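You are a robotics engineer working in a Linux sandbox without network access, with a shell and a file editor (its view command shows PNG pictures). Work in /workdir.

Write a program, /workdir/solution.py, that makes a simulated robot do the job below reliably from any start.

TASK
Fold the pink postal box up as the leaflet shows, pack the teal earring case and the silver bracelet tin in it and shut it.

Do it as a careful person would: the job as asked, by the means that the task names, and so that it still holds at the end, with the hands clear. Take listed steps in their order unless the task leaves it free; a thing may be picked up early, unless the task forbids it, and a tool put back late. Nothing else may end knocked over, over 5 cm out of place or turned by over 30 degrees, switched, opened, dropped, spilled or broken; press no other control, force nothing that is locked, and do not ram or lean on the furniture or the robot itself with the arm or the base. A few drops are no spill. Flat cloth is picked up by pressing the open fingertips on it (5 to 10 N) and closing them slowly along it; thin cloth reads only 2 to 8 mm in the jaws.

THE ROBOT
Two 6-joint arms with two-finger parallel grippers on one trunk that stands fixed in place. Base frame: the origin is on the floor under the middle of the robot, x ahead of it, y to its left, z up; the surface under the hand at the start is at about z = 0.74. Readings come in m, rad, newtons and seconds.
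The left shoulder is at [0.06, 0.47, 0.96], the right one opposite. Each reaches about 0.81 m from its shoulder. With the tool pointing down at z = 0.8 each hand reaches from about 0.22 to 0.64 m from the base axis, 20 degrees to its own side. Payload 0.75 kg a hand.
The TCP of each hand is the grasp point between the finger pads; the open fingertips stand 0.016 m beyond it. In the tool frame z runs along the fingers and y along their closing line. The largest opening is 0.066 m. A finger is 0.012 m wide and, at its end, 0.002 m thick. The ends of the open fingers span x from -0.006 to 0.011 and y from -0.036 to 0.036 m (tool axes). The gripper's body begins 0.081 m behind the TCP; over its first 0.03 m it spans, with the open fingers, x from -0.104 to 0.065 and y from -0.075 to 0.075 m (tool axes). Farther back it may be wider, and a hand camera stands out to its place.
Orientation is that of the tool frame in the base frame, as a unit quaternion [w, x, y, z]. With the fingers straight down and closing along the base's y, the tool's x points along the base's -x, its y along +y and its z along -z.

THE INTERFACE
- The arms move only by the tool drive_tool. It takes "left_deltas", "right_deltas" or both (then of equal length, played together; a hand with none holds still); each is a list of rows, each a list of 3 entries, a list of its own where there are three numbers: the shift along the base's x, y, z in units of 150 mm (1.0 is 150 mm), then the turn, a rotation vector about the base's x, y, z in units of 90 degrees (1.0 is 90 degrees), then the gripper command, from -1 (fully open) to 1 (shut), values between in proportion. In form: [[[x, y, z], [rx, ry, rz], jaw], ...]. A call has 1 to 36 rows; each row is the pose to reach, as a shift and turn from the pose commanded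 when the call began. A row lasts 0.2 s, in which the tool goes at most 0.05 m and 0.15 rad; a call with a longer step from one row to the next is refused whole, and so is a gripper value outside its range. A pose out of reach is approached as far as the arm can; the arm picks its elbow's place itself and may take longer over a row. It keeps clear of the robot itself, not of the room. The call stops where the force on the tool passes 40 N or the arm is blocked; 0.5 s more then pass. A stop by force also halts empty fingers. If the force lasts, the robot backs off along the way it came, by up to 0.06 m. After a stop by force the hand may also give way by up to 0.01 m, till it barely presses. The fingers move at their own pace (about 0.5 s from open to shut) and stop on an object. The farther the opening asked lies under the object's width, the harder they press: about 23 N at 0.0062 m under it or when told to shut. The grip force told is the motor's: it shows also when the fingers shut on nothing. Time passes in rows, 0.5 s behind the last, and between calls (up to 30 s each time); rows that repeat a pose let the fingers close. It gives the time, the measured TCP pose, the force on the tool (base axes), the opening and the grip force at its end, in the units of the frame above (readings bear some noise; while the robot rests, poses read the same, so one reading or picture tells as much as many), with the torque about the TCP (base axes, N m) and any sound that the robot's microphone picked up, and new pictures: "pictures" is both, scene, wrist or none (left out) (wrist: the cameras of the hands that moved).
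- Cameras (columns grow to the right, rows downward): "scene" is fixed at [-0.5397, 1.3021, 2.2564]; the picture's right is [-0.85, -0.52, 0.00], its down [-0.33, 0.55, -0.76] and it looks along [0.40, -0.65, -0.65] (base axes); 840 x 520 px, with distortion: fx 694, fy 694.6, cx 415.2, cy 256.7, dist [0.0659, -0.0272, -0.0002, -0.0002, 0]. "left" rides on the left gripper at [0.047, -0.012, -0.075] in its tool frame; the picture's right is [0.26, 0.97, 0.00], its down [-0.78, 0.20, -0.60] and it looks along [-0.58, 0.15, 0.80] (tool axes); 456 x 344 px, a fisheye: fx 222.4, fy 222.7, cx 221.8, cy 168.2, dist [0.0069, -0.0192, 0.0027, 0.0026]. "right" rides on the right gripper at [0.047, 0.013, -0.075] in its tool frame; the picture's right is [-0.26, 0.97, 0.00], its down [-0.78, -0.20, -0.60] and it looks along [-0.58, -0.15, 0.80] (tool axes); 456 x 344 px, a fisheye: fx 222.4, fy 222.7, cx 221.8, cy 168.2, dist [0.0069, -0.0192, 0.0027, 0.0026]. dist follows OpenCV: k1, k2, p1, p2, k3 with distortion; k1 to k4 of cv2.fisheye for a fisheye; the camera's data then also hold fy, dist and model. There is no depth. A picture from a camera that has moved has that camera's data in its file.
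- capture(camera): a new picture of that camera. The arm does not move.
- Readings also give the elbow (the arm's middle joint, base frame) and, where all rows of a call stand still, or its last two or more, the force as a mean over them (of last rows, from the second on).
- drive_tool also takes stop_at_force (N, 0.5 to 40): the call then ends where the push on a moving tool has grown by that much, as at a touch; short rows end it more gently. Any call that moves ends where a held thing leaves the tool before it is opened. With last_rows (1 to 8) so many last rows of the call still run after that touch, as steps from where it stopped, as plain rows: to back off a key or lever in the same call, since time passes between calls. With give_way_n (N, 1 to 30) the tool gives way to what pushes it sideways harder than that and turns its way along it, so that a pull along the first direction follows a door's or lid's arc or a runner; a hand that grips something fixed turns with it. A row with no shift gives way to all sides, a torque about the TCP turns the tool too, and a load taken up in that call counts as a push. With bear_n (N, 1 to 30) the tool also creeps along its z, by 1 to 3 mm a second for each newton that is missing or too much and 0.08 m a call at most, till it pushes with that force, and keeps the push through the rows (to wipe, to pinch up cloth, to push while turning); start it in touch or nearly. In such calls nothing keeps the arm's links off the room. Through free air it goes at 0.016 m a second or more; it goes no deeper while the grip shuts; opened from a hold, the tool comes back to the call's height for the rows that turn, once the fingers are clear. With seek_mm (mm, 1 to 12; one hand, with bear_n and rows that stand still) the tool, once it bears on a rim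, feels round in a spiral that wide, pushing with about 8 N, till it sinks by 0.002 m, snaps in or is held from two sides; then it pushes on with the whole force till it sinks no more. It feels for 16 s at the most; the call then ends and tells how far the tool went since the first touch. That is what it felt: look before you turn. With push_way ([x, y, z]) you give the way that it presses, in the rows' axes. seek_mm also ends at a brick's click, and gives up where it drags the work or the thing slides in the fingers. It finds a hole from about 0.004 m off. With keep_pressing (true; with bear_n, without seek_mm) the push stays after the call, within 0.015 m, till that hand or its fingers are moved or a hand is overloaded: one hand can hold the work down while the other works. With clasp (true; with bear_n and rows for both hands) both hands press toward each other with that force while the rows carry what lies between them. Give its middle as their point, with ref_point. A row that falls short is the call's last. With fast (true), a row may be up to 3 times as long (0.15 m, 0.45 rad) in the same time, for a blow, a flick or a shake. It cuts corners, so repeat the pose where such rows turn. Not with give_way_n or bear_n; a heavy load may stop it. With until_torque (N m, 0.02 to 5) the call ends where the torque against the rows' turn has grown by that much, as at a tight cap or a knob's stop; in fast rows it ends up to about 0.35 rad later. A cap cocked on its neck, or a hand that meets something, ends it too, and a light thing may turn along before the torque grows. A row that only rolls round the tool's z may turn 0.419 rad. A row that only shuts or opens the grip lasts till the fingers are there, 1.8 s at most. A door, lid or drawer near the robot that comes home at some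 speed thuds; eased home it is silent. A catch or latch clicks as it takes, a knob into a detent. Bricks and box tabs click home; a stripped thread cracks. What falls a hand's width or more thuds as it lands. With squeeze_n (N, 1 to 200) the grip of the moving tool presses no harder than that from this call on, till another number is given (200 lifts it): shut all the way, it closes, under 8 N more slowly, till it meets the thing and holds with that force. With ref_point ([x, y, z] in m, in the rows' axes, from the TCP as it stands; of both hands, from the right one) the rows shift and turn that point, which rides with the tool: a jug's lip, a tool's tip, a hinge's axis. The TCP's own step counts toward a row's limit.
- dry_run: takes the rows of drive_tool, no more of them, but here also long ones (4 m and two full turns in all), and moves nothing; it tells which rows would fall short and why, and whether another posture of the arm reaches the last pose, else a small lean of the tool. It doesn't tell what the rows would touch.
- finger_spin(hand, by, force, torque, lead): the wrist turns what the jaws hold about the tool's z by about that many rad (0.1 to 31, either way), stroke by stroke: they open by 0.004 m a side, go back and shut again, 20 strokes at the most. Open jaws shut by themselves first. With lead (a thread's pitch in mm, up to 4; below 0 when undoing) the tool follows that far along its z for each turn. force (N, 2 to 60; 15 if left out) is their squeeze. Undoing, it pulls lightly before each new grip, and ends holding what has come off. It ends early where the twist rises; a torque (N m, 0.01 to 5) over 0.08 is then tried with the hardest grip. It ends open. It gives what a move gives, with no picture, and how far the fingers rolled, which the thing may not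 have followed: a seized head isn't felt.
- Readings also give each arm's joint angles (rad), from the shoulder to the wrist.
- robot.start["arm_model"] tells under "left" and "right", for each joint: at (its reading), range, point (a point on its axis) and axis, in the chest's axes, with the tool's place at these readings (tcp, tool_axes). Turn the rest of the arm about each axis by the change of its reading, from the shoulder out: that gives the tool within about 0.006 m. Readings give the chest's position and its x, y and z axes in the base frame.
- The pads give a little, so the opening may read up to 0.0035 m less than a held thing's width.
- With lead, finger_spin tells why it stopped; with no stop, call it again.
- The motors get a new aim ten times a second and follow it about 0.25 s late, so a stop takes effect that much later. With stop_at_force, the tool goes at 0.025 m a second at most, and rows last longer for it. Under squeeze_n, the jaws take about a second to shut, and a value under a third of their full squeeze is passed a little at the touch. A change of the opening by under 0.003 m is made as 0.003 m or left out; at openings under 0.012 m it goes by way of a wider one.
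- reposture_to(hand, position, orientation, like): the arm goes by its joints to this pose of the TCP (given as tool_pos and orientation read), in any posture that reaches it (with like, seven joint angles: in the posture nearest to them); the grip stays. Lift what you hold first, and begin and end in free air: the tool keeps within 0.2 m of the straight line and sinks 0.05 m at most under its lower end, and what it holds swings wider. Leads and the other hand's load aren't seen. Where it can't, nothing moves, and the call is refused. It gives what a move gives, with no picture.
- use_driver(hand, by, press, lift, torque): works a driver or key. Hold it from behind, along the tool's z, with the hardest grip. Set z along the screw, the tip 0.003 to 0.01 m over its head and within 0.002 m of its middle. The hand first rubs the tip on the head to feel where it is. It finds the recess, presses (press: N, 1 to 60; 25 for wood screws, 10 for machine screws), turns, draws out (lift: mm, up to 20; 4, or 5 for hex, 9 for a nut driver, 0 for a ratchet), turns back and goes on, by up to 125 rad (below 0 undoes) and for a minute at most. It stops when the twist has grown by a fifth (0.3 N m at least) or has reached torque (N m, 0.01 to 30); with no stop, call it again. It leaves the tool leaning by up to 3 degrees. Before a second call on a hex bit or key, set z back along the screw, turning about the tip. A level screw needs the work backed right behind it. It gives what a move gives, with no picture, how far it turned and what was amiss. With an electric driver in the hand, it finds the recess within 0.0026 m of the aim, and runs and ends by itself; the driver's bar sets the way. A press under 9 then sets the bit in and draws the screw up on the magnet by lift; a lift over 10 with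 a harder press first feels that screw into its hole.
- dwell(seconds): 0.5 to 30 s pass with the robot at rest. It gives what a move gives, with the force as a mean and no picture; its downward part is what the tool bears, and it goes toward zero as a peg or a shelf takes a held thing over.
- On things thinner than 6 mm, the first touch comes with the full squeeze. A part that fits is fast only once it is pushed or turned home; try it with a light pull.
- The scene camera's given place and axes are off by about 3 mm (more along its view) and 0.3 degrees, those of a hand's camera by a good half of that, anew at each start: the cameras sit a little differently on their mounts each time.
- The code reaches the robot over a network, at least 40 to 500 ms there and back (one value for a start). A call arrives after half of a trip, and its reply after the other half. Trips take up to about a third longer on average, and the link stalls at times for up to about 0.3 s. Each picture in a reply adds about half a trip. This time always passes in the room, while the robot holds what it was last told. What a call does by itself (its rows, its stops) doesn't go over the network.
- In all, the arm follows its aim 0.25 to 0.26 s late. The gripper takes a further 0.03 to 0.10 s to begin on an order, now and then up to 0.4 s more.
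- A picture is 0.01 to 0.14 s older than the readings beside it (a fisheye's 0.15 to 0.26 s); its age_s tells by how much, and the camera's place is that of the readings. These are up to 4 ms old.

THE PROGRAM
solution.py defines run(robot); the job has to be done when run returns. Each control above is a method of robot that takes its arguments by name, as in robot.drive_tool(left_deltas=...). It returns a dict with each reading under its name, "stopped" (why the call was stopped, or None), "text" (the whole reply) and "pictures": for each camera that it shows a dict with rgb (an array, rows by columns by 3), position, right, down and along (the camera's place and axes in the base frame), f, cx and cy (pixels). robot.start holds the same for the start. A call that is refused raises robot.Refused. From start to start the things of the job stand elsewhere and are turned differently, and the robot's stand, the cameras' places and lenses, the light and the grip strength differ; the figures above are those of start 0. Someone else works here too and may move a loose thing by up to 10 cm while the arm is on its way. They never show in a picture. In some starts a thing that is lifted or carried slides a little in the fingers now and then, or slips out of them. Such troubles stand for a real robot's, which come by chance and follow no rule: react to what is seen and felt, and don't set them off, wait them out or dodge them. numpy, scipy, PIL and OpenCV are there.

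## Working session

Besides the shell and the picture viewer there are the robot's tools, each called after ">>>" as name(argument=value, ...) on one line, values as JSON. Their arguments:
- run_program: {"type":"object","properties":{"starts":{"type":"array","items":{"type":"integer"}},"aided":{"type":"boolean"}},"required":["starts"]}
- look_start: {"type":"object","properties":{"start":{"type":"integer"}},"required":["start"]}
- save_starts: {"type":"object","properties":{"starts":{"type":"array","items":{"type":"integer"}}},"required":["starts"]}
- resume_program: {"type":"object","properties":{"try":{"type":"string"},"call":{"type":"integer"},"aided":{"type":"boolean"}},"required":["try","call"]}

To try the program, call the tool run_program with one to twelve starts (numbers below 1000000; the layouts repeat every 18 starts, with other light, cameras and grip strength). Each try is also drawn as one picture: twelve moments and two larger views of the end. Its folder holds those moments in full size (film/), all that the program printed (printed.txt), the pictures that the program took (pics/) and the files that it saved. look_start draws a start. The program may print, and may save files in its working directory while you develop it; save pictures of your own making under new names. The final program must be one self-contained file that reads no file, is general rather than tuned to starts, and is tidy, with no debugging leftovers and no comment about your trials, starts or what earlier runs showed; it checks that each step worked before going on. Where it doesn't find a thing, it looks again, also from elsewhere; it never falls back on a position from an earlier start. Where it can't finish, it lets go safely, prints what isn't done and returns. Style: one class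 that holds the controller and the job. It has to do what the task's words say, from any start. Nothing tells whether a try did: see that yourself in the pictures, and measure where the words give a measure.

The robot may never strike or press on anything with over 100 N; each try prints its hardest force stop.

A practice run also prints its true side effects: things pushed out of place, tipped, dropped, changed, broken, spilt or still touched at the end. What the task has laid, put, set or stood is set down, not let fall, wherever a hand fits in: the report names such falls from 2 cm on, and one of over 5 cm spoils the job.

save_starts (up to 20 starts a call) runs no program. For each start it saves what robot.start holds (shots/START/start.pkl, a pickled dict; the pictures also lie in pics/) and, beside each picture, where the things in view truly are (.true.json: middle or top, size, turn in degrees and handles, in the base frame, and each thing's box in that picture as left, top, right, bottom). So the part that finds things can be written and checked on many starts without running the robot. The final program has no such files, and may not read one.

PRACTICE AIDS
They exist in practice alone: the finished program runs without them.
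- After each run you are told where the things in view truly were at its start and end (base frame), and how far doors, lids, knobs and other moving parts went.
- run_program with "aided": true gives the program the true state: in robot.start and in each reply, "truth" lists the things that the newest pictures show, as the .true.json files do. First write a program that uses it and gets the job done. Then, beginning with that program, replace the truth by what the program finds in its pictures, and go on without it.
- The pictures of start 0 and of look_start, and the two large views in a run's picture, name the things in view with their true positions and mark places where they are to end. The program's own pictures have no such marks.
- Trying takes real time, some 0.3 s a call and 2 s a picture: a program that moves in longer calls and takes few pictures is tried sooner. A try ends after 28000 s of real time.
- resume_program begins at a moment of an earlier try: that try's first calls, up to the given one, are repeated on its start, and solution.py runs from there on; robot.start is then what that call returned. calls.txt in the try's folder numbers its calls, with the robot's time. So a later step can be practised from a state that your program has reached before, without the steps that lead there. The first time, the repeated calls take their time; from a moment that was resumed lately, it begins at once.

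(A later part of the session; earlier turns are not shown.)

```bash
cd /workdir; cat src/a_head.py; cat src/a_view.py
```

```text
"""Fold the pink postal box, pack the earring case and the bracelet tin, and shut it.

Box frame: origin under the middle of the floor, x along the long side, y toward the lid, z up.
"""
import re
from collections import namedtuple
from contextlib import suppress
from functools import partial
from itertools import product
from operator import attrgetter

import cv2
import numpy as np
from scipy.optimize import least_squares
from scipy.spatial import ConvexHull
from scipy.spatial.transform import Rotation

MM = 1e-3
EX, EY, EZ = np.eye(3)
TABLE = .74
CARD = 2.9 * MM
LEAFLET, LEAFLET_LEAN = (.42, .297), np.radians(27)
DESK, PAD = (.8, 1.2), (.1, .18, .008)
PLATFORM = np.array([-1, -.62, .785]), np.array([.18, .62, .835])       # the robot's, that the arms stand on
ARM_FOOT = np.array([-.1, -.1, -.13]), np.array([.1, .1, .04])          # from the shoulder
COLUMN = .085                                                           # radius of the one under the platform
ITEM_WIDTH, ITEM_HEIGHT = .056, .018
BERTH = .03                                                             # from the box's middle to a packed item's

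HANDS = ('left', 'right')
OTHER = {'left': 'right', 'right': 'left'}
SIDE = {'left': -1, 'right': 1}
JOINTS = [0, 1, 3, 4, 5, 6]
UPPER, BEND, FORE, HAND = .3059, .1959, .3001, .1997
TIP, OPEN = .016, .066
TIP_MIDDLE = np.array([4.5 * MM, 0, TIP])
STIFF = np.array([100, 265, 227, 35, 45, 20.])       # N m / rad
BAND = np.array([4.5, 13, 9.3, 3, 3, 4.5]) * 1e-3    # rad that friction lets a joint trail
PARK = np.array([.2, -.37, 1.88, 0, 1.63, .2])
CALIB_DOUBT = np.r_[[.02] * 3, [.04] * 3, .02, .02, [.002] * 3, [.005] * 3, [.0012] * 3, [.003] * 3]
DOWN = np.diag([-1., 1, -1])

# The hand as balls: x, y, z, radius (mm, tool frame) and the finger that each rides on.
BALLS = np.array(
    [(x, s * y, z, r, s) for s in (1, -1) for x, y, z, r in (
        (4.5, 2, 10, 4), (0, 4, -3, 5), (9, 4, -3, 5), (-6, 9, -20, 8), (13, 9, -20, 8),
        (-12, 13, -38, 10), (17, 13, -38, 10), (-16, 15, -57, 12), (19, 15, -57, 12))]
    + [(x, y, -94, 21, 0) for x in (-17, 9) for y in (-56, -28, 0, 28, 56)]
    + [(53, 0, -85, 21, 0), (-85, 0, -120, 33, 0), (-48, 0, -128, 20, 0),
       (-3, 0, -132, 38, 0), (0, 0, -168, 38, 0), (0, 0, -200, 44, 0)], float) * [MM, MM, MM, MM, 1]

RAIL = np.array([(x, y, -81) for x in (-38, 30) for y in (-75, 75)]) * MM      # corners of the fingers' rail

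# Corners of a finger (tool frame, y from its pad).
FINGER = np.array([(x, y, z) for z, xs, thick in ((16, (-1, 10), 2), (-57, (-22, 24), 25), (-75, (-22, 24), 40))
                   for x in xs for y in (0, thick)]) * MM

# Panels of the blank (mm): parent, a point of the crease, the way out from it, and the outline.
PANELS = {
    'floor': (None, (0, -61.5), (0, 1), [(-86.5, -61.5), (86.5, -61.5), (86.5, 61.5), (-86.5, 61.5)]),
    'front': ('floor', (0, -61.5), (0, -1), [(86.5, -61.5), (-86.5, -61.5), (-86.5, -119.4), (86.5, -119.4)]),
    'top': ('front', (0, -119.4), (0, -1), [(83.5, -119.4), (-83.5, -119.4), (-83.5, -126.3), (83.5, -126.3)]),
    'inner': ('top', (0, -126.3), (0, -1), [(83.5, -126.3), (-83.5, -126.3), (-82, -182.5), (82, -182.5)]),
    'back': ('floor', (0, 61.5), (0, 1), [(-86.5, 61.5), (86.5, 61.5), (86.5, 119.5), (-86.5, 119.5)]),
    'lid': ('back', (0, 119.5), (0, 1), [(-82.3, 119.5), (82.3, 119.5), (82.3, 232.8), (-82.3, 232.8)]),
    'flap': ('lid', (0, 232.8), (0, 1), [(-78, 232.8), (78, 232.8), (66, 283), (-66, 283)]),
    **{name + mark: (parent + mark * (parent == 'side'), (s * x, y), (s * u, v), [(s * a, b) for a, b in outline][::s])
       for s, mark in ((1, '+'), (-1, '-')) for name, parent, (x, y), (u, v), outline in (
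           ('side', 'floor', (86.5, 0), (1, 0), [(86.5, -58.2), (144.5, -58.2), (144.5, 58.2), (86.5, 58.2)]),
           ('front ear', 'side', (116, -58.2), (0, -1),
            [(143, -58.2), (89, -58.2), (89, -117), (134, -117), (143, -103)]),
           ('back ear', 'side', (116, 58.2), (0, 1), [(89, 58.2), (143, 58.2), (143, 103), (134, 117), (89, 117)]),
           ('wing', 'lid', (82.3, 176.5), (1, 0),
            [(82.3, 125), (86, 126), (100, 134), (115, 151), (126, 174), (131, 195), (131, 210), (82.3, 229)]))}}
FLOOR_BACK = [(x, y, (y - 25) ** 2 / 400) for x in (-20, 0, 20) for y in (15, 25, 35)]
WALL_TOP = [(x, -56.5, 0) for x in (-65, -45, 45, 65)]
ROLLED = dict.fromkeys(('front', 'top', 'inner', 'side+', 'side-', 'front ear+', 'front ear-'), 89.6)


Fit = namedtuple('Fit', 'box angles cameras score share count info misfits')
Task = namedtuple('Task', 'paths costs widths picks hands coupling presses sweep', defaults=[HANDS, None, False, ()])
Load = namedtuple('Load', 'hand name source grip')
Plan = namedtuple('Plan', 'cost hand path others')
SCORE = attrgetter('score')


class Stuck(Exception):
    """The job cannot go on."""


def unit(v):
    return np.asarray(v, float) / np.linalg.norm(v, axis=-1, keepdims=True)


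def rot(v):
    v = np.asarray(v, float)
    return cv2.Rodrigues(v)[0] if v.ndim == 1 else Rotation.from_rotvec(v).as_matrix()


def turn(axis, degrees):
    return rot(np.multiply.outer(np.radians(degrees), axis))


def pose(p=(0, 0, 0), R=np.eye(3)):
    T = np.zeros(np.broadcast_shapes(np.shape(p)[:-1], np.shape(R)[:-2]) + (4, 4))
    T[..., :3, :3], T[..., :3, 3], T[..., 3, 3] = R, p, 1
    return T


def inv(T):
    return pose(-T[:3, :3].T @ T[:3, 3], T[:3, :3].T)


def apply(T, P):
    origin = T[..., :3, 3] if np.ndim(P) == 1 else T[..., None, :3, 3]
    return np.asarray(P) @ np.swapaxes(T[..., :3, :3], -1, -2) + origin


def nudge(x):
    return pose(x[:3], rot(x[3:]))


def gap(A, B):
    return np.r_[A[:3, 3] - B[:3, 3], Rotation.from_matrix(A[:3, :3] @ B[:3, :3].T).as_rotvec()]


def shifted(T, d):
    return pose(T[:3, 3] + d[:3], rot(d[3:]) @ T[:3, :3])


def raised(T, height):
    return pose(T[..., :3, 3] + EZ * height, T[..., :3, :3])


def heading(T):
    return np.arctan2(T[1, 0], T[0, 0])


def slid(T, steps=np.zeros(3)):
    """The pose laid flat on the table and moved by steps of x, y and yaw."""
    return pose(steps * [1, 1, 0] + [*T[:2, 3], TABLE], rot((steps[..., 2:] + heading(T)) * EZ))


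def by_tip(P, R, y=0.):
    """Tool pose that has the lower corner of the fingertip at tool y on the point P."""
    x = (4.5 - 5.5 * np.tanh(8 * R[..., 2, 0])) * MM
    return pose(P - R[..., 0] * x[..., None] - R[..., 1] * np.asarray(y)[..., None] - R[..., 2] * TIP, R)


def crease(name):
    """Frame of a panel in the flat blank: x out from its crease, y along it."""
    _, point, out, _ = PANELS[name]
    u = np.r_[out, 0.]
    return pose(np.r_[np.array(point) * MM, CARD / 2], np.column_stack([u, np.cross(EZ, u), EZ]))


NAMES = list(PANELS)
CREASES = {name: crease(name) for name in PANELS}
OUTLINES = {name: apply(inv(CREASES[name]), np.c_[np.array(p[3]) * MM, np.zeros(len(p[3]))])[:, :2]
            for name, p in PANELS.items()}
LINKS = {name: inv(CREASES[p[0]]) @ CREASES[name] for name, p in PANELS.items() if p[0]}


def panel_frames(angles):
    """Frames of all panels in the box frame, for fold angles in degrees."""
    frames = {'floor': CREASES['floor']}
    for name, link in LINKS.items():
        frames[name] = frames[PANELS[name][0]] @ link @ pose(R=rot(-EY * np.radians(angles.get(name, 0))))
    return frames


def box_distance(P, low, high):
    """Signed distance from points to a block that is square to the axes."""
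    d = np.maximum(low - P, P - high)
    return np.sqrt((np.maximum(d, 0) ** 2).sum(-1)) + np.minimum(d.max(-1), 0)


def hand_balls(T, width):
    return apply(T, BALLS[:, :3] + np.multiply.outer(np.asarray(width) / 2, BALLS[:, 4:] * EY))


def card_clearance(P, r, angles):
    """Least distance of balls (box frame) from the table and the panels that stand up."""
    d = P[..., 2] - CARD
    for name, frame in panel_frames(angles).items():
        if frame[2, 2] < .999 or frame[2, 3] > CARD:
            low, high = np.r_[OUTLINES[name].min(0), -CARD / 2], np.r_[OUTLINES[name].max(0), CARD / 2]
            d = np.minimum(d, box_distance(apply(inv(frame), P), low, high))
    return (d - r).min(-1)


def apart(A, ra, B, rb):
    """Least distances between each of the sets of balls A and each of B."""
    flat, ra, out = np.float32(B).reshape(-1, 3), np.float32(ra)[:, None], []
    for a in np.float32(A):
        d2 = (a * a).sum(1)[:, None] + (flat * flat).sum(1) - 2 * a @ flat.T
        out.append(((np.sqrt(np.maximum(d2, 0)) - ra).min(0).reshape(len(B), -1) - rb).min(1))
    return np.array(out)


class Stroke:
    """The family of hand poses that work across one crease; 'pick' narrows it down to one."""

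    def __init__(self, frame, stations, ramps, leans=range(-45, 46, 15)):
        self.frame, self.pick, self.offset, self.ramp, self.width = frame, slice(None), np.zeros(2), 0., OPEN / MM
        self.grid = np.array(list(product(stations, ramps, leans, (1, -1))), float)
        station, ramp, lean, _ = self.grid.T
        self.costs = ((ramp - ramps[0]) / 12) ** 2 + (lean / 45) ** 2 + ((station - np.mean(stations)) / 80) ** 2

    @property
    def y(self):
        return self.grid[self.pick, 3] * self.width * MM / 2

    def at(self, out, up, ramp=None, width=None, push=(0, 0), finger=1, depth=0.):
        """Way with the tip of the outer (1) or inner (-1) finger at a place, in mm from the crease."""
        (place, own, lean, flip), width = self.grid[self.pick].T, self.width if width is None else width
        R = turn(EY, own + (self.ramp if ramp is None else ramp)) @ turn(EZ, -90 * flip) @ DOWN @ turn(EY, -lean * flip)
        P = np.stack(np.broadcast_arrays(out + self.offset[0], place, up + self.offset[1]), -1) + depth * R[..., 2]
        T = self.frame @ by_tip(P * MM, R, finger * flip * width * MM / 2)
        return T, width * MM, self.frame[:3, :3] @ (push[0], 0, push[1])

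    def arc(self, angle, radius, inward=0., along=0., lower=0.):
        """Way on a circle round the crease, with a push toward the crease and along the circle."""
        c, s = np.cos(np.radians(angle)), np.sin(np.radians(angle))
        return self.at(radius * c, radius * s - lower, push=(-inward * c - along * s, -inward * s + along * c))


def camera_pose(pic):
    u, _, v = np.linalg.svd(np.column_stack([pic['right'], pic['down'], pic['along']]))
    return pose(pic['position'], u @ v)


def rims(step=.006):
    """Points along the panels' rims: panel's number, place, outward direction, and the crease's number (0: cut)."""
    rows = []
    for k, name in enumerate(NAMES):
        joined = [k] + [j for j, child in enumerate(NAMES) if PANELS[child][0] == name]
        for a, b in zip(OUTLINES[name], np.roll(OUTLINES[name], -1, 0)):
            middle = apply(CREASES[name], np.r_[(a + b) / 2, 0])
            on = [j for j in joined if j and abs(apply(inv(CREASES[NAMES[j]]), middle)[0]) < 1e-4]
            n, out = int(np.linalg.norm(b - a) / step), unit(b - a)[::-1] * [1, -1]
            rows += [(k, *(a + (b - a) * (i + .5) / n), 0, *out, 0, max(on, default=0)) for i in range(n)]
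    rows = np.array(rows)
    return rows[:, 0].astype(int), rows[:, 1:4], rows[:, 4:7], rows[:, 7].astype(int)


def fences(outline):
    """The half planes of a convex outline, padded to eight."""
    out = unit(np.roll(outline, -1, 0) - outline)[:, ::-1] * [1, -1]
    return np.resize(np.c_[out, -(out * outline).sum(1)], (8, 3))


def lineage(name):
    return {name} | lineage(PANELS[name][0]) if name else set()


RIM_PANEL, RIM_POINT, RIM_OUT, RIM_CREASE = rims()
FENCES = np.array([fences(OUTLINES[name]) for name in NAMES])
MOVED_BY = np.array([[crease in lineage(name) for crease in NAMES[1:]] for name in NAMES])
FINE_OUTLINES = [np.c_[np.linspace(o, np.roll(o, -1, 0), 4, False, axis=1).reshape(-1, 2), np.zeros(4 * len(o))]
                 for o in OUTLINES.values()]


def box_frames(box, angles):
    return box @ np.array(list(panel_frames(angles).values()))


def outline_points(angles):
    return np.concatenate([apply(f, o) for f, o in zip(panel_frames(angles).values(), FINE_OUTLINES)])[::2]


def first_hit(frames, eye, P, margin=0.):
    """For rays from the eye through points: the first panel met (-1: none), and how far beyond the point."""
    R, origin = frames[:, :3, :3], frames[:, :3, 3]
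    e, d = np.einsum('kij,ki->kj', R, eye - origin), unit(P - eye) @ R
    t = (np.sign(e[:, 2:]) * CARD / 2 - e[:, 2:]) / (d[..., 2] + 1e-12)
    at = e[:, None, :2] + t[..., None] * d[..., :2]
    inside = (at @ np.swapaxes(FENCES[..., :2], 1, 2) + FENCES[:, None, :, 2]).max(-1) < margin
    t = np.where(inside & (t > 0), t, np.inf)
    return np.where(np.isfinite(t.min(0)), t.argmin(0), -1), t.min(0) - np.linalg.norm(P - eye, axis=1)


class View:
    """A wrist picture, the pose of its camera, the arm's posture, and what the colours tell."""

    def __init__(self, pic, T, hand, q):
        self.pic, self.T, self.hand, self.q = pic, T, hand, q
        rgb = cv2.GaussianBlur(pic['rgb'].astype(np.float32), (0, 0), .7)
        level = rgb.mean(-1)
        self.red, self.blue = ((rgb[..., k] - rgb[..., 1]) / (level + 20) for k in (0, 2))
        self.pink, self.light = self.blue + .6 * self.red, np.log(level + 10)
        self.wood = np.clip((-.12 - self.blue + .15 * self.red) / .06, 0, 1)
        full = rgb / np.maximum(np.percentile(rgb, 99.5, (0, 1)), 160)       # 1 where a colour is blown out
        self.glare = np.clip((full[..., 0] - .87) / .04, 0, 1)
        self.card = np.clip((self.pink - .025) / .05, -1, 1)
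        self.card[(self.card < 0) & (self.glare > 0) & (self.blue > -.11)] = 0
        self.teal = np.clip(-self.red / .15 - 1, 0, 1)
        self.pale = np.log((rgb.min(-1) + 10) / (np.percentile(rgb.min(-1), 65) + 10))
        self.white = np.exp(-(self.blue / .15) ** 2 - (self.red / .2) ** 2) * np.clip(self.pale / .2, 0, 1)
        self.dark = (level < .4 * np.percentile(level, 80)) & (self.red < .25)
        self.hidden = np.zeros(level.shape, np.uint8)
        blank = cv2.erode(np.uint8((full.min(-1) > .93) & (np.abs(self.red) < .08)), np.ones((11, 11)))
        self.cover = cv2.dilate(cv2.erode(np.uint8(self.dark), np.ones((5, 5))), np.ones((9, 9))) | blank

    def edginess(self):
        light, blue = (np.hypot(*np.gradient(cv2.GaussianBlur(a, (0, 0), 1))) for a in (self.light, self.blue))
        return np.tanh(8 * light + 25 * blue) * (self.cover == 0)

    def project(self, P, T=None):
        T = self.T if T is None else T
        Q, k = (np.asarray(P) - T[:3, 3]) @ T[:3, :3], self.pic['dist']
        r = np.hypot(Q[..., 0], Q[..., 1]) + 1e-12
        a = np.arctan2(r, Q[..., 2])
        b = np.minimum(a * a, 2)
        s = a * (1 + b * (k[0] + b * (k[1] + b * (k[2] + b * k[3])))) / r
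        return Q[..., :2] * s[..., None] * (self.pic['f'], self.pic['fy']) + (self.pic['cx'], self.pic['cy'])

    @staticmethod
    def read(image, uv, outside=0.):
        flat = np.float32(uv).reshape(-1, 2)
        grid = np.resize(flat, (len(flat) // 4096 + 1, min(len(flat), 4096), 2))
        out = cv2.remap(np.float32(image), grid, None, cv2.INTER_LINEAR, borderValue=[outside] * 4)
        return out.reshape((-1,) + image.shape[2:])[:len(flat)].reshape(uv.shape[:-1] + image.shape[2:])

    def fill(self, image, P, T=None, value=1):
        cv2.fillPoly(image, [np.int32(self.project(P, T) * 8)], value, shift=3)

    def hide_robot(self, fingers, P, r):
        """Leave out the own fingers, the balls that stand for the rest of the robot, and the black corners."""
        for finger in fingers:
            cv2.fillConvexPoly(self.hidden, cv2.convexHull(np.int32(self.project(finger))), 1)
        for uv, size in zip(self.project(P), self.pic['f'] * (r + .004) / np.linalg.norm(P - self.T[:3, 3], axis=1)):
            cv2.circle(self.hidden, (int(uv[0]), int(uv[1])), int(1.1 * size), 1, -1)
        v, u = np.indices(self.hidden.shape)
        corners = np.hypot(u - self.pic['cx'], v - self.pic['cy']) > self.pic['f']
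        self.hidden = cv2.dilate(self.hidden | corners, np.ones((7, 7)))
        self.cover |= self.hidden

    def overlap(self, frames, T):
        """Pink minus other pixels within the box's outline."""
        mask = np.zeros_like(self.hidden)
        for frame, outline in zip(frames, FINE_OUTLINES):
            self.fill(mask, apply(frame, outline), T)
        return self.card[mask > self.cover].sum()

    def edges(self, frames, T):
        """The edges that show from T: rim numbers, points, pixels, normals in the picture, and which end the pink."""
        eye, R = T[:3, 3], frames[RIM_PANEL, :3, :3]
        P = (R @ RIM_POINT[..., None])[..., 0] + frames[RIM_PANEL, :3, 3]
        out, ray = (R @ RIM_OUT[..., None])[..., 0], unit(P - eye)
        face = -np.sign((ray * R[..., 2]).sum(1))[:, None] * R[..., 2]
        P = P + face * CARD / 2
        across = unit(np.cross(np.cross(out, face), ray))
        across *= np.sign((across * out).sum(1))[:, None]
        pixel = np.linalg.norm(P - eye, axis=1) / self.pic['f']
        own, _ = first_hit(frames, eye, P - out * .002)
        beyond, depth = first_hit(frames, eye, P + across * (2 * pixel + CARD)[:, None], .001)
        parallel = np.abs((frames[beyond, :3, 2] * face).sum(1)) > .9
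        level = parallel & (np.abs(((P - frames[beyond, :3, 3]) * face).sum(1)) < .004) & (beyond >= 0)
        band = (RIM_CREASE == 0) & (-(ray * out).sum(1) * CARD > 1.5 * pixel)
        uv = self.project(P, T)
        covered = sum(self.read(self.cover, self.project(P + across * k * pixel[:, None], T), 1) for k in (-2.5, 2.5))
        i = np.flatnonzero((own == RIM_PANEL) & (-(ray * face).sum(1) > .1) & ~level & ((beyond < 0) | band | ~parallel)
                           & ((depth > -.01) | (RIM_CREASE > 0)) & (covered == 0))
        along = unit(self.project(P[i] + np.cross(out[i], face[i]) * 1e-4, T) - uv[i])[:, ::-1] * [1, -1]
        normal = along * np.sign(((self.project(P[i] + across[i] * 1e-4, T) - uv[i]) * along).sum(1))[:, None]
        return i, P[i], uv[i], normal, ((beyond < 0) | band)[i]

    def slopes(self, frames, T):
        """The edges that show, and how far they shift with the box's x, y, yaw and angles and the camera's pose."""
        i, P, uv, normal, ends = self.edges(frames, T)
        g = np.stack([((self.project(P + 1e-5 * e, T) - uv) * normal).sum(1) for e in np.eye(3)], 1) / 1e-5
        middle = apply(frames[0], inv(CREASES['floor'])[:3, 3])
        bends = -(np.cross(P[:, None] - frames[1:, :3, 3], g[:, None]) * frames[1:, :3, 1]).sum(2)
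        by_box = np.c_[g[:, :2], np.cross(P - middle, g)[:, 2], bends * MOVED_BY[RIM_PANEL[i]]]
        return RIM_PANEL[i], uv, normal, ends, by_box, -np.c_[g, np.cross(P - T[:3, 3], g)]

    def steps(self, uv, normal, ends, reach):
        """How well the picture shows each edge at offsets along its normal."""
        offsets = np.arange(-reach - 1.5, reach + 1.6, .5)
        at = uv[:, None, None] + normal[:, None, None] * offsets[:, None, None] \
            + (normal[:, ::-1] * [1, -1])[:, None, None] * np.arange(-3, 4, 1.5)[:, None]
        seen = self.read(np.dstack([self.pink, self.light, 1. - self.cover, self.glare]), at).mean(2)
        inner, outer = (seen[:, :-6] + seen[:, 1:-5]) / 2, (seen[:, 6:] + seen[:, 5:-1]) / 2
        drop = (inner[..., 0] - outer[..., 0]) / .12 * np.clip((inner[..., 0] + .02 + .1 * inner[..., 3]) / .05, 0, 1)
        shade = np.abs(inner[..., 1] - outer[..., 1]) / .25 * (np.minimum(inner[..., 0], outer[..., 0]) > .02)
        return offsets[3:-3], np.where(ends[:, None], drop, shade) * (np.minimum(inner[..., 2], outer[..., 2]) > .99)


def fit_box(views, box, angles, doubt, rounds=7):
    """Fit the box's edges to views. 'doubt' holds how far x, y, yaw, each angle and each camera may be off (m, rad)."""
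    n, start = len(NAMES) + 2, np.radians([angles[name] for name in NAMES[1:]])
    x = np.zeros(len(doubt))
    for k in range(rounds + 1):
        B = slid(box, x[:3])
        bent = dict(zip(NAMES[1:], np.degrees(start + x[3:n])))
        frames, cameras = box_frames(B, bent), [shifted(v.T, d) for v, d in zip(views, x[n:].reshape(-1, 6))]
        rows = []
        for j, (view, T) in enumerate(zip(views, cameras)):
            panel, uv, normal, ends, by_box, by_camera = view.slopes(frames, T)
            if not len(uv):
                continue
            J = np.zeros((len(uv), len(x)))
            J[:, :n], J[:, n + 6 * j:n + 6 * j + 6] = by_box, by_camera
            width = np.clip(np.linalg.norm(J * doubt, axis=1), 2, 16) * .6 ** k + 1
            offsets, strength = view.steps(uv, normal, ends, np.ceil(2.2 * width.max()))
            peak = (strength[:, 1:-1] >= strength[:, :-2]) & (strength[:, 1:-1] > strength[:, 2:])
            merit = peak * np.tanh(strength[:, 1:-1]) * np.exp(-.5 * (offsets[1:-1] / width[:, None] / 1.3) ** 2)
            best = merit.argmax(1) + 1
            a, b, c = (strength[np.arange(len(uv)), best + d] for d in (-1, 0, 1))
            found = (merit.max(1) > .05) & (b > .35)
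            rows.append((J, offsets[best] + np.clip((a - c) / (a - 2 * b + c - 1e-9), -1, 1) / 4,
                         found * np.minimum(b, 1) * np.where(ends, 1, .4), width, ends, panel))
        if not rows:
            return Fit(box, angles, cameras, -np.inf, 0., 0, np.diag(doubt ** -2.), [])
        J, error, weight, width, ends, panel = map(np.concatenate, zip(*rows))
        step = np.zeros(len(x))
        for scale in (1.5, .7, .5, .5):
            w = weight / (1 + ((error - J @ step) / (scale * width)) ** 2) / (1.5 * width) ** 2
            info = (J.T * w) @ J + np.diag(doubt ** -2.)
            step = np.linalg.solve(info, (J.T * w) @ error - x / doubt ** 2)
        x += step
    hit = (weight > 0) & (np.abs(error) < 1.5)
    score = sum(v.overlap(frames, T) for v, T in zip(views, cameras)) / 30 + (hit - np.where(ends, .6, .4)).sum()
    misfits = [name for k, name in enumerate(NAMES) if (.55 - hit[ends & (panel == k)]).sum() > 3]
    return Fit(B, bent, cameras, score, hit[ends].sum() / max(ends.sum(), 1), hit.sum(), info, misfits)
```

```bash
cd /workdir; cat src/b_arm.py src/c_plan.py
```

```text
class BoxPacker:
    def __init__(self, robot):
        self.robot, self.now = robot, robot.start
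        chest, model = np.array(self.now['chest position']), robot.start['arm_model']
        self.shoulder = {h: chest + model[h]['point'][1] for h in HANDS}
        self.limits = np.array(model['right']['range'])[JOINTS]
        self.bounds = np.maximum(self.limits[:, 0] + .02, [-9, -9, BEND + .3, -9, .15, -9]), self.limits[:, 1] - .02
        self.mount = {h: inv(self.reading(h)) @ camera_pose(self.now['pictures'][h]) for h in HANDS}
        self.cmd = {h: self.reading(h) for h in HANDS}       # pose last sent to the robot
        self.aim = {h: self.joints(h) for h in HANDS}        # joint angles that it was meant to give
        self.width = {h: OPEN for h in HANDS}
        self.push = {h: np.zeros(3) for h in HANDS}
        self.bias = {h: np.zeros(6) for h in HANDS}
        self.lag = {h: np.zeros(6) for h in HANDS}
        self.calib = {h: np.zeros(20) for h in HANDS}        # joint offsets, sag, arm's foot, camera's seat
        self.held = {h: False for h in HANDS}                # whether a hand holds the box down
        self.load, self.clicks = None, 0
        self.sightings, self.lens, self.blocks, self.desk, self.pad = [], {}, {}, None, None
        self.items, self.packed = {}, {}                     # poses in the base frame; in the box frame once packed
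        self.box, self.angles = pose(), {name: 0. for name in LINKS}
        self.loose = {}                                      # creases worked since they were seen: least and most angle
        self.former = dict(self.angles)                      # the angles before the step in hand
        self.locked = {}                                     # creases that the tabs hold, and their angles
        self.peaks = {}                                      # how far creases were bent over
        self.barred = []                                     # places that the box did not get to
        self.mishaps = {h: [] for h in HANDS}                # poses (box frame) in which the step in hand went wrong

    # ---------------------------------------------------------------- kinematics

    def call(self, name, **args):
        try:
            reply = getattr(self.robot, name)(**args)
        except self.robot.Refused as refusal:
            raise Stuck(f'refused: {refusal}') from None
        if 'left_tool_pos' in reply:
            self.now = reply
        self.clicks += sum(line.count('click') for line in reply['text'].splitlines() if 'heard' in line)
        return reply

    def reading(self, h):
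        q = self.now[h + '_orientation']
        return pose(self.now[h + '_tool_pos'], Rotation.from_quat([*q[1:], q[0]]).as_matrix())

    def joints(self, h):
        return np.array(self.now[h + '_joint angles'])[JOINTS]

    def fk(self, h, q):
        s = SIDE[h]
        Rz = rot(EZ * s * q[0])
        a, b = q[1] + BEND, q[1] + q[2]
        wrist = Rz @ [UPPER * np.sin(a) + FORE * np.sin(b), 0, UPPER * np.cos(a) + FORE * np.cos(b)]
        R = Rz @ rot(EY * b) @ rot(EZ * s * q[3]) @ rot(EY * q[4]) @ rot(EZ * s * q[5])
        return pose(self.shoulder[h] + wrist + HAND * R[:, 2], R)

    def ik(self, h, T):
        """Joint angles for an array of poses; the elbow stops at straight where they are too far."""
        w = T[..., :3, 3] - HAND * T[..., :3, 2] - self.shoulder[h]
        c = np.clip(((w * w).sum(-1) - UPPER ** 2 - FORE ** 2) / (2 * UPPER * FORE), -1, 1)
        elbow = np.arccos(c)
        a = np.arctan2(np.hypot(w[..., 0], w[..., 1]), w[..., 2]) - np.arctan2(FORE * np.sin(elbow), UPPER + FORE * c)
        yaw = np.arctan2(w[..., 1], w[..., 0])
        cy, sy, cb, sb = np.cos(yaw), np.sin(yaw), np.cos(a + elbow), np.sin(a + elbow)
        forearm = np.stack([cy * cb, sy * cb, -sb, -sy, cy, 0 * cy, cy * sb, sy * sb, cb], -1)
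        W = forearm.reshape(yaw.shape + (3, 3)) @ T[..., :3, :3]
        s = SIDE[h]
        return np.stack([s * yaw, a - BEND, elbow + BEND, s * np.arctan2(W[..., 1, 2], W[..., 0, 2]),
                         np.arccos(np.clip(W[..., 2, 2], -1, 1)), s * np.arctan2(W[..., 2, 1], -W[..., 2, 0])], -1)

    def jacobian(self, h, q):
        """Motion of the fingertips per joint, a row each."""
        tip = apply(self.fk(h, q), EZ * TIP)
        return np.array([apply(self.fk(h, q + 1e-4 * e), EZ * TIP) - tip for e in np.eye(6)]) / 1e-4

    def true_pose(self, h, q, c=None):
        c = self.calib[h] if c is None else c
        reach = UPPER * np.sin(q[1] + BEND) + FORE * np.sin(q[1] + q[2])
        sag = np.array([0, c[6] * (reach - .5), c[7] * (np.sin(q[1] + q[2]) - .8), 0, 0, 0])
        S = pose(self.shoulder[h])
        return S @ nudge(c[8:14]) @ inv(S) @ self.fk(h, q + c[:6] + sag)

    def tool(self, h):
        """Where the tool truly is now."""
        q = self.joints(h)
        return shifted(self.true_pose(h, q), gap(self.reading(h), self.fk(h, q)))

    def solve(self, h, T):
        """Joint readings at which the tool truly is at T."""
        q = self.ik(h, T)
        for _ in range(2):
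            q = self.ik(h, shifted(T, gap(self.fk(h, q), self.true_pose(h, q))))
        return q

    def nearest(self, h, T, start):
        """The posture for T that follows on another. Near a joint's end or a straight wrist, the orientation gives."""
        def errors(q):
            off = gap(self.true_pose(h, q) @ pose(EZ * TIP), T @ pose(EZ * TIP))
            return np.r_[off / np.repeat([.001, .03], 3), 3 * (q - start)]

        q, (low, high) = self.solve(h, T), self.bounds + np.array([[.06], [-.06]])
        if (np.abs(q - start) < 1.5).all() and (np.clip(q, low, high) == q).all():
            return q
        return least_squares(errors, np.clip(start, low + .01, high - .01), bounds=(low, high), max_nfev=20).x

    @staticmethod
    def sag(q):
        """The command beyond q that bears the arm's weight."""
        b = q[1] + q[2]
        hand = np.sin(b) * np.cos(q[4]) + np.cos(b) * np.sin(q[4]) * np.cos(q[3])
        shoulder = .042 * UPPER * np.sin(q[1] + BEND) + .0135 * np.sin(b) + .004 * hand
        return -np.array([0, shoulder, .0095 * np.sin(b) + .002 * hand, 0, .004 * hand, 0])

    # ---------------------------------------------------------------- motion

    def rows_for(self, h, steps):
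        """Commands that lead through steps of (joints, opening, push) in spite of sag and friction."""
        rows, last = [], self.cmd[h]
        for i, (q, width, push) in enumerate(steps):
            step = q - self.aim[h]
            share = np.clip(np.abs(step) / .002, 0, 1)
            self.lag[h] = self.lag[h] * (1 - share) + share * np.sign(step) * BAND
            resting = i == len(steps) - 1 and i > 1 and steps[i - 2][0] is q
            load = self.jacobian(h, q) @ push / STIFF if push.any() else 0
            T = self.fk(h, np.clip(q + self.lag[h] * (not resting) + self.sag(q) + self.bias[h] + load, *self.bounds))
            d = gap(T, last)
            n = int(max(np.linalg.norm(d[:3]) / .049, np.linalg.norm(d[3:]) / .147)) + 1
            rows += [(shifted(last, d * j / n), width) for j in range(1, n + 1)]
            last, self.aim[h], self.push[h] = T, q, push
        return rows

    def send(self, tracks, **options):
        """One call that plays rows of (commanded pose, opening)."""
        for h, rows in tracks.items():
            deltas = [(gap(T, self.cmd[h]), width) for T, width in rows]
            options[h + '_deltas'] = [[(d[:3] / .15).tolist(), (d[3:] / (np.pi / 2)).tolist(),
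                                       float(np.clip(1 - 2 * width / OPEN, -1, 1))] for d, width in deltas]
            self.cmd[h], self.width[h] = rows[-1]
        reply = self.call('drive_tool', **options)
        short = re.search(r'row (\d+):.*short by', reply['text'])
        if reply['stopped']:
            self.cmd = {h: self.reading(h) for h in HANDS}
        elif short:
            self.cmd.update({h: rows[int(short[1]) - 1][0] for h, rows in tracks.items()})
            raise Stuck('the arm fell short')
        return reply

    def play(self, tracks, **options):
        """Drive one or both arms through their steps."""
        tracks = {h: self.rows_for(h, steps) for h, steps in tracks.items()}
        while True:
            n = min(36, max(map(len, tracks.values())))
            before, last = dict(self.cmd), all(len(rows) <= n for rows in tracks.values())
            part = {h: (rows + rows[-1:] * n)[:n] for h, rows in tracks.items()}
            reply = self.send(part, **(options if last else {}))
            stopped = reply['stopped'] or ''
            if 'left the tool' in stopped and not self.load:
                row = int(re.search(r'row (\d+)', stopped)[1])
                self.command({**{h: T for h, T in before.items() if h not in tracks},
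                              **{h: rows[min(row, len(rows)) - 1][0] for h, rows in tracks.items()}})
                tracks = {h: rows[row:] or rows[-1:] for h, rows in tracks.items()}
            elif stopped:
                raise Stuck(stopped)
            elif last:
                return reply
            else:
                tracks = {h: rows[n:] or rows[-1:] for h, rows in tracks.items()}

    def line(self, h, ways, speed):
        """Steps along straight lines through ways of (true pose, opening, push)."""
        steps, q, last = [], self.aim[h], (self.true_pose(h, self.aim[h]), self.width[h], self.push[h])
        for T, width, push in ways:
            d = gap(T, last[0])
            n = int(max(np.linalg.norm(d[:3]) / (speed * .2), np.linalg.norm(d[3:]) / min(.12, speed * 2),
                        abs(width - last[1]) / (speed * .4))) + 1
            for t in np.arange(1, n + 1) / n:
                q = self.nearest(h, shifted(last[0], d * t), q)
                steps.append((q, last[1] + t * (width - last[1]), last[2] + t * (push - last[2])))
            last = T, width, push
        return steps

    def follow(self, h, ways, speed=.08, rest=2, **options):
        steps = self.line(h, ways, speed)
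        return self.play({h: steps + steps[-1:] * rest}, **options)

    def move(self, h, T, speed=.08, width=None, push=(0, 0, 0), **options):
        return self.follow(h, [(T, self.width[h] if width is None else width, np.array(push, float))], speed, **options)

    def swing(self, h, postures, width=None):
        """Steps through postures by the joints; the fingers take their new opening on the way."""
        qs = [self.aim[h]]
        for q in postures:
            q0 = qs[-1]
            n = int((np.abs(q - q0) / [.12, .12, .12, .14, .14, .2]).max()) + 2
            qs += [q0 + (q - q0) * (1 - np.cos(np.pi * i / n)) / 2 for i in range(1, n + 1)]
        steps = [(q, self.width[h] if width is None or i < len(qs) / 3 else width, np.zeros(3))
                 for i, q in enumerate(qs[1:], 1)]
        return steps + steps[-1:] * 2

    def command(self, poses):
        """Go to both hands' commanded poses by the robot's own means, which makes them known; a stop voids both."""
        for _ in range(6):
            for h, T in poses.items():
                goal = dict(position=T[:3, 3].tolist(), like=np.insert(self.ik(h, T), 2, 0).tolist(),
                            orientation=np.roll(Rotation.from_matrix(T[:3, :3]).as_quat(), 1).tolist())
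                if self.call('reposture_to', hand=h, **goal)['stopped']:
                    self.cmd = {h: self.reading(h) for h in HANDS}
                    break
                self.cmd[h] = T
            else:
                return
        raise Stuck('the arms keep stopping')

    def sync(self, postures):
        for h, q in postures.items():
            self.aim[h], self.lag[h], self.bias[h], self.push[h] = q, np.zeros(6), np.zeros(6), np.zeros(3)
        self.command({h: self.fk(h, q + self.sag(q)) for h, q in postures.items()})

    def settle(self, h, tol=1 * MM, tries=2):
        """In free air: correct what the arm is still off its aim."""
        q = self.aim[h]
        for _ in range(tries):
            if np.linalg.norm(gap(self.fk(h, q), self.reading(h))[:3]) < tol:
                break
            at = self.ik(h, self.reading(h))
            self.bias[h] = np.clip(self.bias[h] + (q - at) * np.abs(self.lag[h] / BAND), -.02, .02)
            self.aim[h] = at
            self.play({h: [(q, self.width[h], np.zeros(3))] * 3})
        if np.linalg.norm(gap(self.fk(h, q), self.reading(h))[:3]) > 8 * MM:
            raise Stuck('the hand does not get to its place')


    # ---------------------------------------------------------------- planning

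    def balls(self, h, T, width):
        """Middles and radii of the balls that stand for hand and forearm at an array of poses."""
        hand, q = hand_balls(T, width), self.ik(h, T)
        yaw, a = SIDE[h] * q[..., 0], q[..., 1] + BEND
        elbow = self.shoulder[h] + UPPER * np.stack([np.cos(yaw) * np.sin(a), np.sin(yaw) * np.sin(a), np.cos(a)], -1)
        wrist = hand[..., -1:, :]
        forearm = wrist + np.array([[.18], [.36], [.55]]) * (elbow[..., None, :] - wrist)
        return np.concatenate([hand, forearm], -2), np.r_[BALLS[:, 3], .04, .04, .04]

    def room_clearance(self, P, r):
        """Least distance of the balls from the robot's stand, the arms' feet and the things that stand about."""
        d = np.minimum(box_distance(P, *PLATFORM), box_distance(np.abs(P) - self.shoulder['left'], *ARM_FOOT)) - .012
        d = np.minimum(d, np.hypot(P[..., 0], P[..., 1]) - COLUMN)
        for T, low, high in self.blocks.values():
            d = np.minimum(d, box_distance(apply(inv(T), P), low, high))
        return (d - r).min(-1)

    def off_desk(self, P):
        """How far points lie outside the desk, as far as that is known."""
        return np.maximum(0, (P[..., :2] @ self.desk[:, :2].T + self.desk[:, 2]).max(-1))

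    def posture_cost(self, q):
        """Zero for easy postures; grows toward full stretch, a straight wrist and the joints' ends."""
        room = (np.minimum(q - self.limits[:, 0], self.limits[:, 1] - q) * [1, 2.5, 1, 1, 1, 1]).min(-1)
        return (np.maximum(0, .95 - q[..., 2]) / .3) ** 4 + (np.maximum(0, .7 - q[..., 4]) / .2) ** 4 \
            + (np.maximum(0, .35 - room) / .15) ** 4

    def task(self, paths, costs, widths, states, touching):
        """Of N paths of K poses (box frame), those that keep clear of the card in its K states.
        Balls nearer to the tip than 'touching' may meet it."""
        far, picks = BALLS[:, 2] < TIP - touching, np.arange(len(paths))
        P, card = hand_balls(paths, widths)[..., far, :], np.ones(len(paths))
        costs = costs + (np.maximum(0, .02 - apply(paths, RAIL)[..., 2].min((1, 2))) / .005) ** 2
        for k, state in enumerate(states):
            card = np.minimum(card, card_clearance(P[picks, k % len(widths)], BALLS[far, 3], {**self.angles, **state}))
            total = costs[picks] + (np.maximum(0, .006 - card) / .005) ** 2
            picks, card, total = (a[total < total.min() + 6] for a in (picks, card, total))
        return Task(paths[picks], total, widths, picks)

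    def holds(self, spots, states=({},), height=CARD):
        """Ways to press the shut fingers down on the card at spots (x, y in mm, cost)."""
        grid = np.array(list(product(range(len(spots)), (10, 22, 34, 44, 54), range(0, 360, 20), range(0, 360, 45))))
        spot = np.array(spots, float)[grid[:, 0]]
        R = turn(EZ, grid[:, 2]) @ turn(-EY, grid[:, 1]) @ DOWN @ turn(EZ, grid[:, 3])
        T = by_tip(np.c_[spot[:, :2] * MM, np.full(len(spot), height)], R)
        task = self.task(T[:, None], spot[:, 2] + (grid[:, 1] / 55) ** 2, np.zeros(1), states, .012)
        return task._replace(presses=True)

    def stretch(self, h, box, task):
        """What each path asks of the arm. Pressing beside the desk costs extra, so does card that would
        swing into something, and so do poses that went wrong."""
        T = box @ task.paths
        q = self.ik(h, T)
        cost = task.costs + self.posture_cost(q).max(1) + 100 * (np.abs(np.diff(q, axis=1)) > 2).any((1, 2))
        if task.presses:
            cost += (self.off_desk(apply(T[:, -1], EZ * TIP)) / .008) ** 2
        if len(task.sweep):
            cost += (max(0, .004 - self.room_clearance(apply(box, task.sweep), 0)) / .005) ** 2
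        for U in self.mishaps[h]:
            cost += 2.5 * np.exp(-(((task.paths - U) * [1.6, 1.6, 1.6, 5]) ** 2).sum((2, 3)).min(1))
        return cost

    def ranked(self, h, box, task):
        """The task's paths that suit hand h, best first, and their costs."""
        cost = self.stretch(h, box, task)
        i = np.argsort(cost)[:900]
        room = self.room_clearance(*self.balls(h, box @ task.paths[i], task.widths)).min(1)
        cost = cost[i] + (np.maximum(0, .02 - room) / .01) ** 2
        return i[np.argsort(cost)], np.sort(cost)

    def crowding(self, h, T, widths, g, U, width):
        """Cost of hand h's N paths against hand g's M poses."""
        (A, ra), (B, rb) = self.balls(h, T, widths), self.balls(g, U, width)
        return (np.maximum(0, .035 - apart(A.reshape(len(A), -1, 3), np.tile(ra, A.shape[1]), B, rb)) / .01) ** 2

    def choose(self, box, task, *partners):
        """The best hand and path for a task, with the other hand's paths for its parts in it."""
        plans = []
        for h in task.hands:
            (top, cost), g, others = (a[:40] for a in self.ranked(h, box, task)), OTHER[h], []
            for partner in partners if cost[0] < 20 else ():
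                fair, other = (np.r_[a[:40], a[40:700:6]] for a in self.ranked(g, box, partner))
                T, U = box @ task.paths[top], box @ partner.paths[fair, -1]
                total = other + self.crowding(h, T, task.widths, g, U, partner.widths[-1])
                if partner.coupling is not None:
                    total += partner.coupling[top][:, fair]
                cost, others = cost + total.min(1), others + [fair[total.argmin(1)]]
            i = cost.argmin()
            plans.append(Plan(cost[i], h, top[i], [picks[i] for picks in others]))
        return min(plans)

    def overhang(self, boxes):
        return self.off_desk(apply(boxes, oblong(0, .02, .12, .14))).max(1)

    def places(self):
        """Where the box has room, as steps (x, y, yaw), and what it costs to slide it there."""
        turns = np.radians(np.arange(-96, 97, 12)) if self.handles() else [0.]
        steps = np.array(list(product(np.arange(-.18, .19, .02), np.arange(-.3, .31, .03), turns)))
        boxes = slid(self.box, steps)
        cost = 1.5 + np.hypot(*steps[:, :2].T) / .2 + np.abs(steps[:, 2]) / 1.2 + (self.overhang(boxes) / .012) ** 2
        for T in self.barred:
            cost += 6 * np.exp(-(((boxes - T) * [2, 2, 2, 20]) ** 2).sum((1, 2)))
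        fair = cost < 6
        fair[fair] = self.room_clearance(apply(boxes[fair], outline_points(self.angles)), 0) > .015
        return steps[fair], cost[fair]

    def way(self, step):
        """Poses through which the box gets to a step, on a bow if the straight way is blocked."""
        t, rim = np.linspace(0, 1, 9)[:, None], outline_points(self.angles)
        least = min(.015, self.room_clearance(apply(self.box, rim), 0) - .002)
        for bow in [0] + [size * direction for size in (.025, .05) for direction in CIRCLE[::3]]:
            boxes = slid(self.box, t * step + 4 * t * (1 - t) * bow)
            if self.room_clearance(apply(boxes, rim), 0).min() > least and self.overhang(boxes[1:]).max() < .03:
                return boxes
        return None

    def better_place(self, limit, task, partners):
        """The way to a place where the task costs less than the limit, the way counted."""
        few = [t._replace(paths=t.paths[i], costs=t.costs[i]) for t in (task, *partners)
               for i in [np.arange(len(t.costs))[::len(t.costs) // (250 // len(t.widths)) + 1]]]

        def roughly(costs, step):
            box = slid(self.box, step)
            return min(sum(costs(g, box, t).min() for g, t in zip((h, OTHER[h], OTHER[h]), few)) for h in task.hands)

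        steps, toll = self.places()
        guess = toll + [roughly(self.stretch, step) for step in steps]
        ways = {i: self.way(steps[i]) for i in np.argsort(guess)[:300] if guess[i] < limit + .5}
        likely = [i for i, way in ways.items() if way is not None]
        guess = toll[likely] + [roughly(lambda *args: self.ranked(*args)[1], steps[i]) for i in likely]
        excess, best = np.zeros(len(likely)), None
        for _ in range(min(24, len(likely))):
            k = np.argmin(guess + excess)
            if guess[k] + excess[k] > limit + .5:
                break
            i = likely[k]
            cost = toll[i] + self.choose(ways[i][-1], task, *partners).cost
            if cost < limit and self.choose(self.box, self.carrying(ways[i])).cost < 6:
                limit, best = cost, ways[i]
            alike = np.exp(-(((steps[likely] - steps[i]) / [.05, .07, .3]) ** 2).sum(1))
            excess = np.maximum(excess, min(cost - guess[k], 6) * alike)
            excess[k] = np.inf
        return best

    def arrange(self, task, *partners):
        """Plan a task; first slide the box to where the hands get at it well."""
        plan, fair = self.choose(self.box, task, *partners), max(3, 1 + 2 * len(partners))
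        for _ in range(4):
            way = self.better_place(min(plan.cost, 14), task, partners) if plan.cost > fair else None
            if way is None:
                break
            self.slide(way)
            plan = self.choose(self.box, task, *partners)
        self.note('plan', plan)
        if plan.cost > 12:
            raise Stuck('no way for the hands to get at the box')
        return plan

    def route(self, h, goal, width=None):
        """Steps to a posture, round the box and the other arm, and the room that they lack beside that arm."""
        here, widest, g = self.aim[h], max(self.width[h], width or 0), OTHER[h]
        B, rb = self.balls(g, self.true_pose(g, self.aim[g])[None], self.width[g])

        def drawn(q, up, back):
            A = self.true_pose(h, q)
            return self.nearest(h, pose(EZ * up + back * unit((self.shoulder[h] - A[:3, 3]) * [1, 1, 0])) @ A, q)

        best, detours = (np.inf,), [[drawn(here, *d), drawn(goal, *d)] for d in ((.05, .03), (.1, .12), (.16, .05))]
        for extra, via in enumerate([[], *detours, [drawn(here, .1, .03), PARK, drawn(goal, .1, .03)]]):
            steps = self.swing(h, via + [goal], width)
            qs = np.array([step[0] for step in steps])
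            P, r = self.balls(h, np.array([self.true_pose(h, q) for q in qs]), widest)
            card = card_clearance(apply(inv(self.box), P), r, self.angles) - .03 * bool(self.load)
            d = np.array([self.room_clearance(P, r), card, apart(P, r, B, rb)[:, 0] - .01])
            lack = np.minimum(np.minimum(d[:, 0], d[:, -1]), .025) - d.min(1)
            cost = .2 * extra + (max(0, lack.max()) / .008) ** 2 + 10 * (qs[:, 4].min() < .35)
            if cost < best[0]:
                best = cost, steps, lack
            if best[0] < .2 * extra + .2:
                break
        self.note('route', best[0], best[2])
        return best[1], best[2][2]

    def travel(self, h, T, width=None, **options):
        """Go through free air; the other hand makes way unless it is at work."""
        self.let_go(h)
        g, goal, descent = OTHER[h], self.solve(h, T), np.array([[T, raised(T, -.07)]])
        steps, lack = self.route(h, goal, width)
        crowding = self.crowding(h, descent, self.width[h], g, self.tool(g)[None], self.width[g])[0, 0]
        if not self.push[g].any() and (lack > .012 or crowding > .3):
            self.park(g)
            steps, lack = self.route(h, goal, width)
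        if lack > .035:
            raise Stuck('the other arm is in the way')
        return self.play({h: steps}, **options)

    def park(self, h):
        self.let_go(h)
        if np.abs(self.aim[h] - PARK).max() > .1:
            self.play({h: self.route(h, PARK)[0]})

    def let_go(self, h):
        if self.held[h]:
            self.held[h] = False
            T = self.true_pose(h, self.aim[h])
            self.follow(h, [(raised(T, up), 0., np.zeros(3)) for up in (.002, .012, .08)], rest=0)

    def hold(self, h, U, force):
        """Press the box on the table with the shut fingers, at a pose in the box frame."""
        self.travel(h, raised(self.box @ U, .08), 0., pictures='wrist')
        self.look(h)
        T = self.box @ U
        self.move(h, raised(T, .008))
        self.settle(h, 2 * MM)
        self.follow(h, [(T, 0., np.zeros(3))] * 2 + [(T, 0., -force * EZ)], .03, 3)
        self.held[h] = True
```

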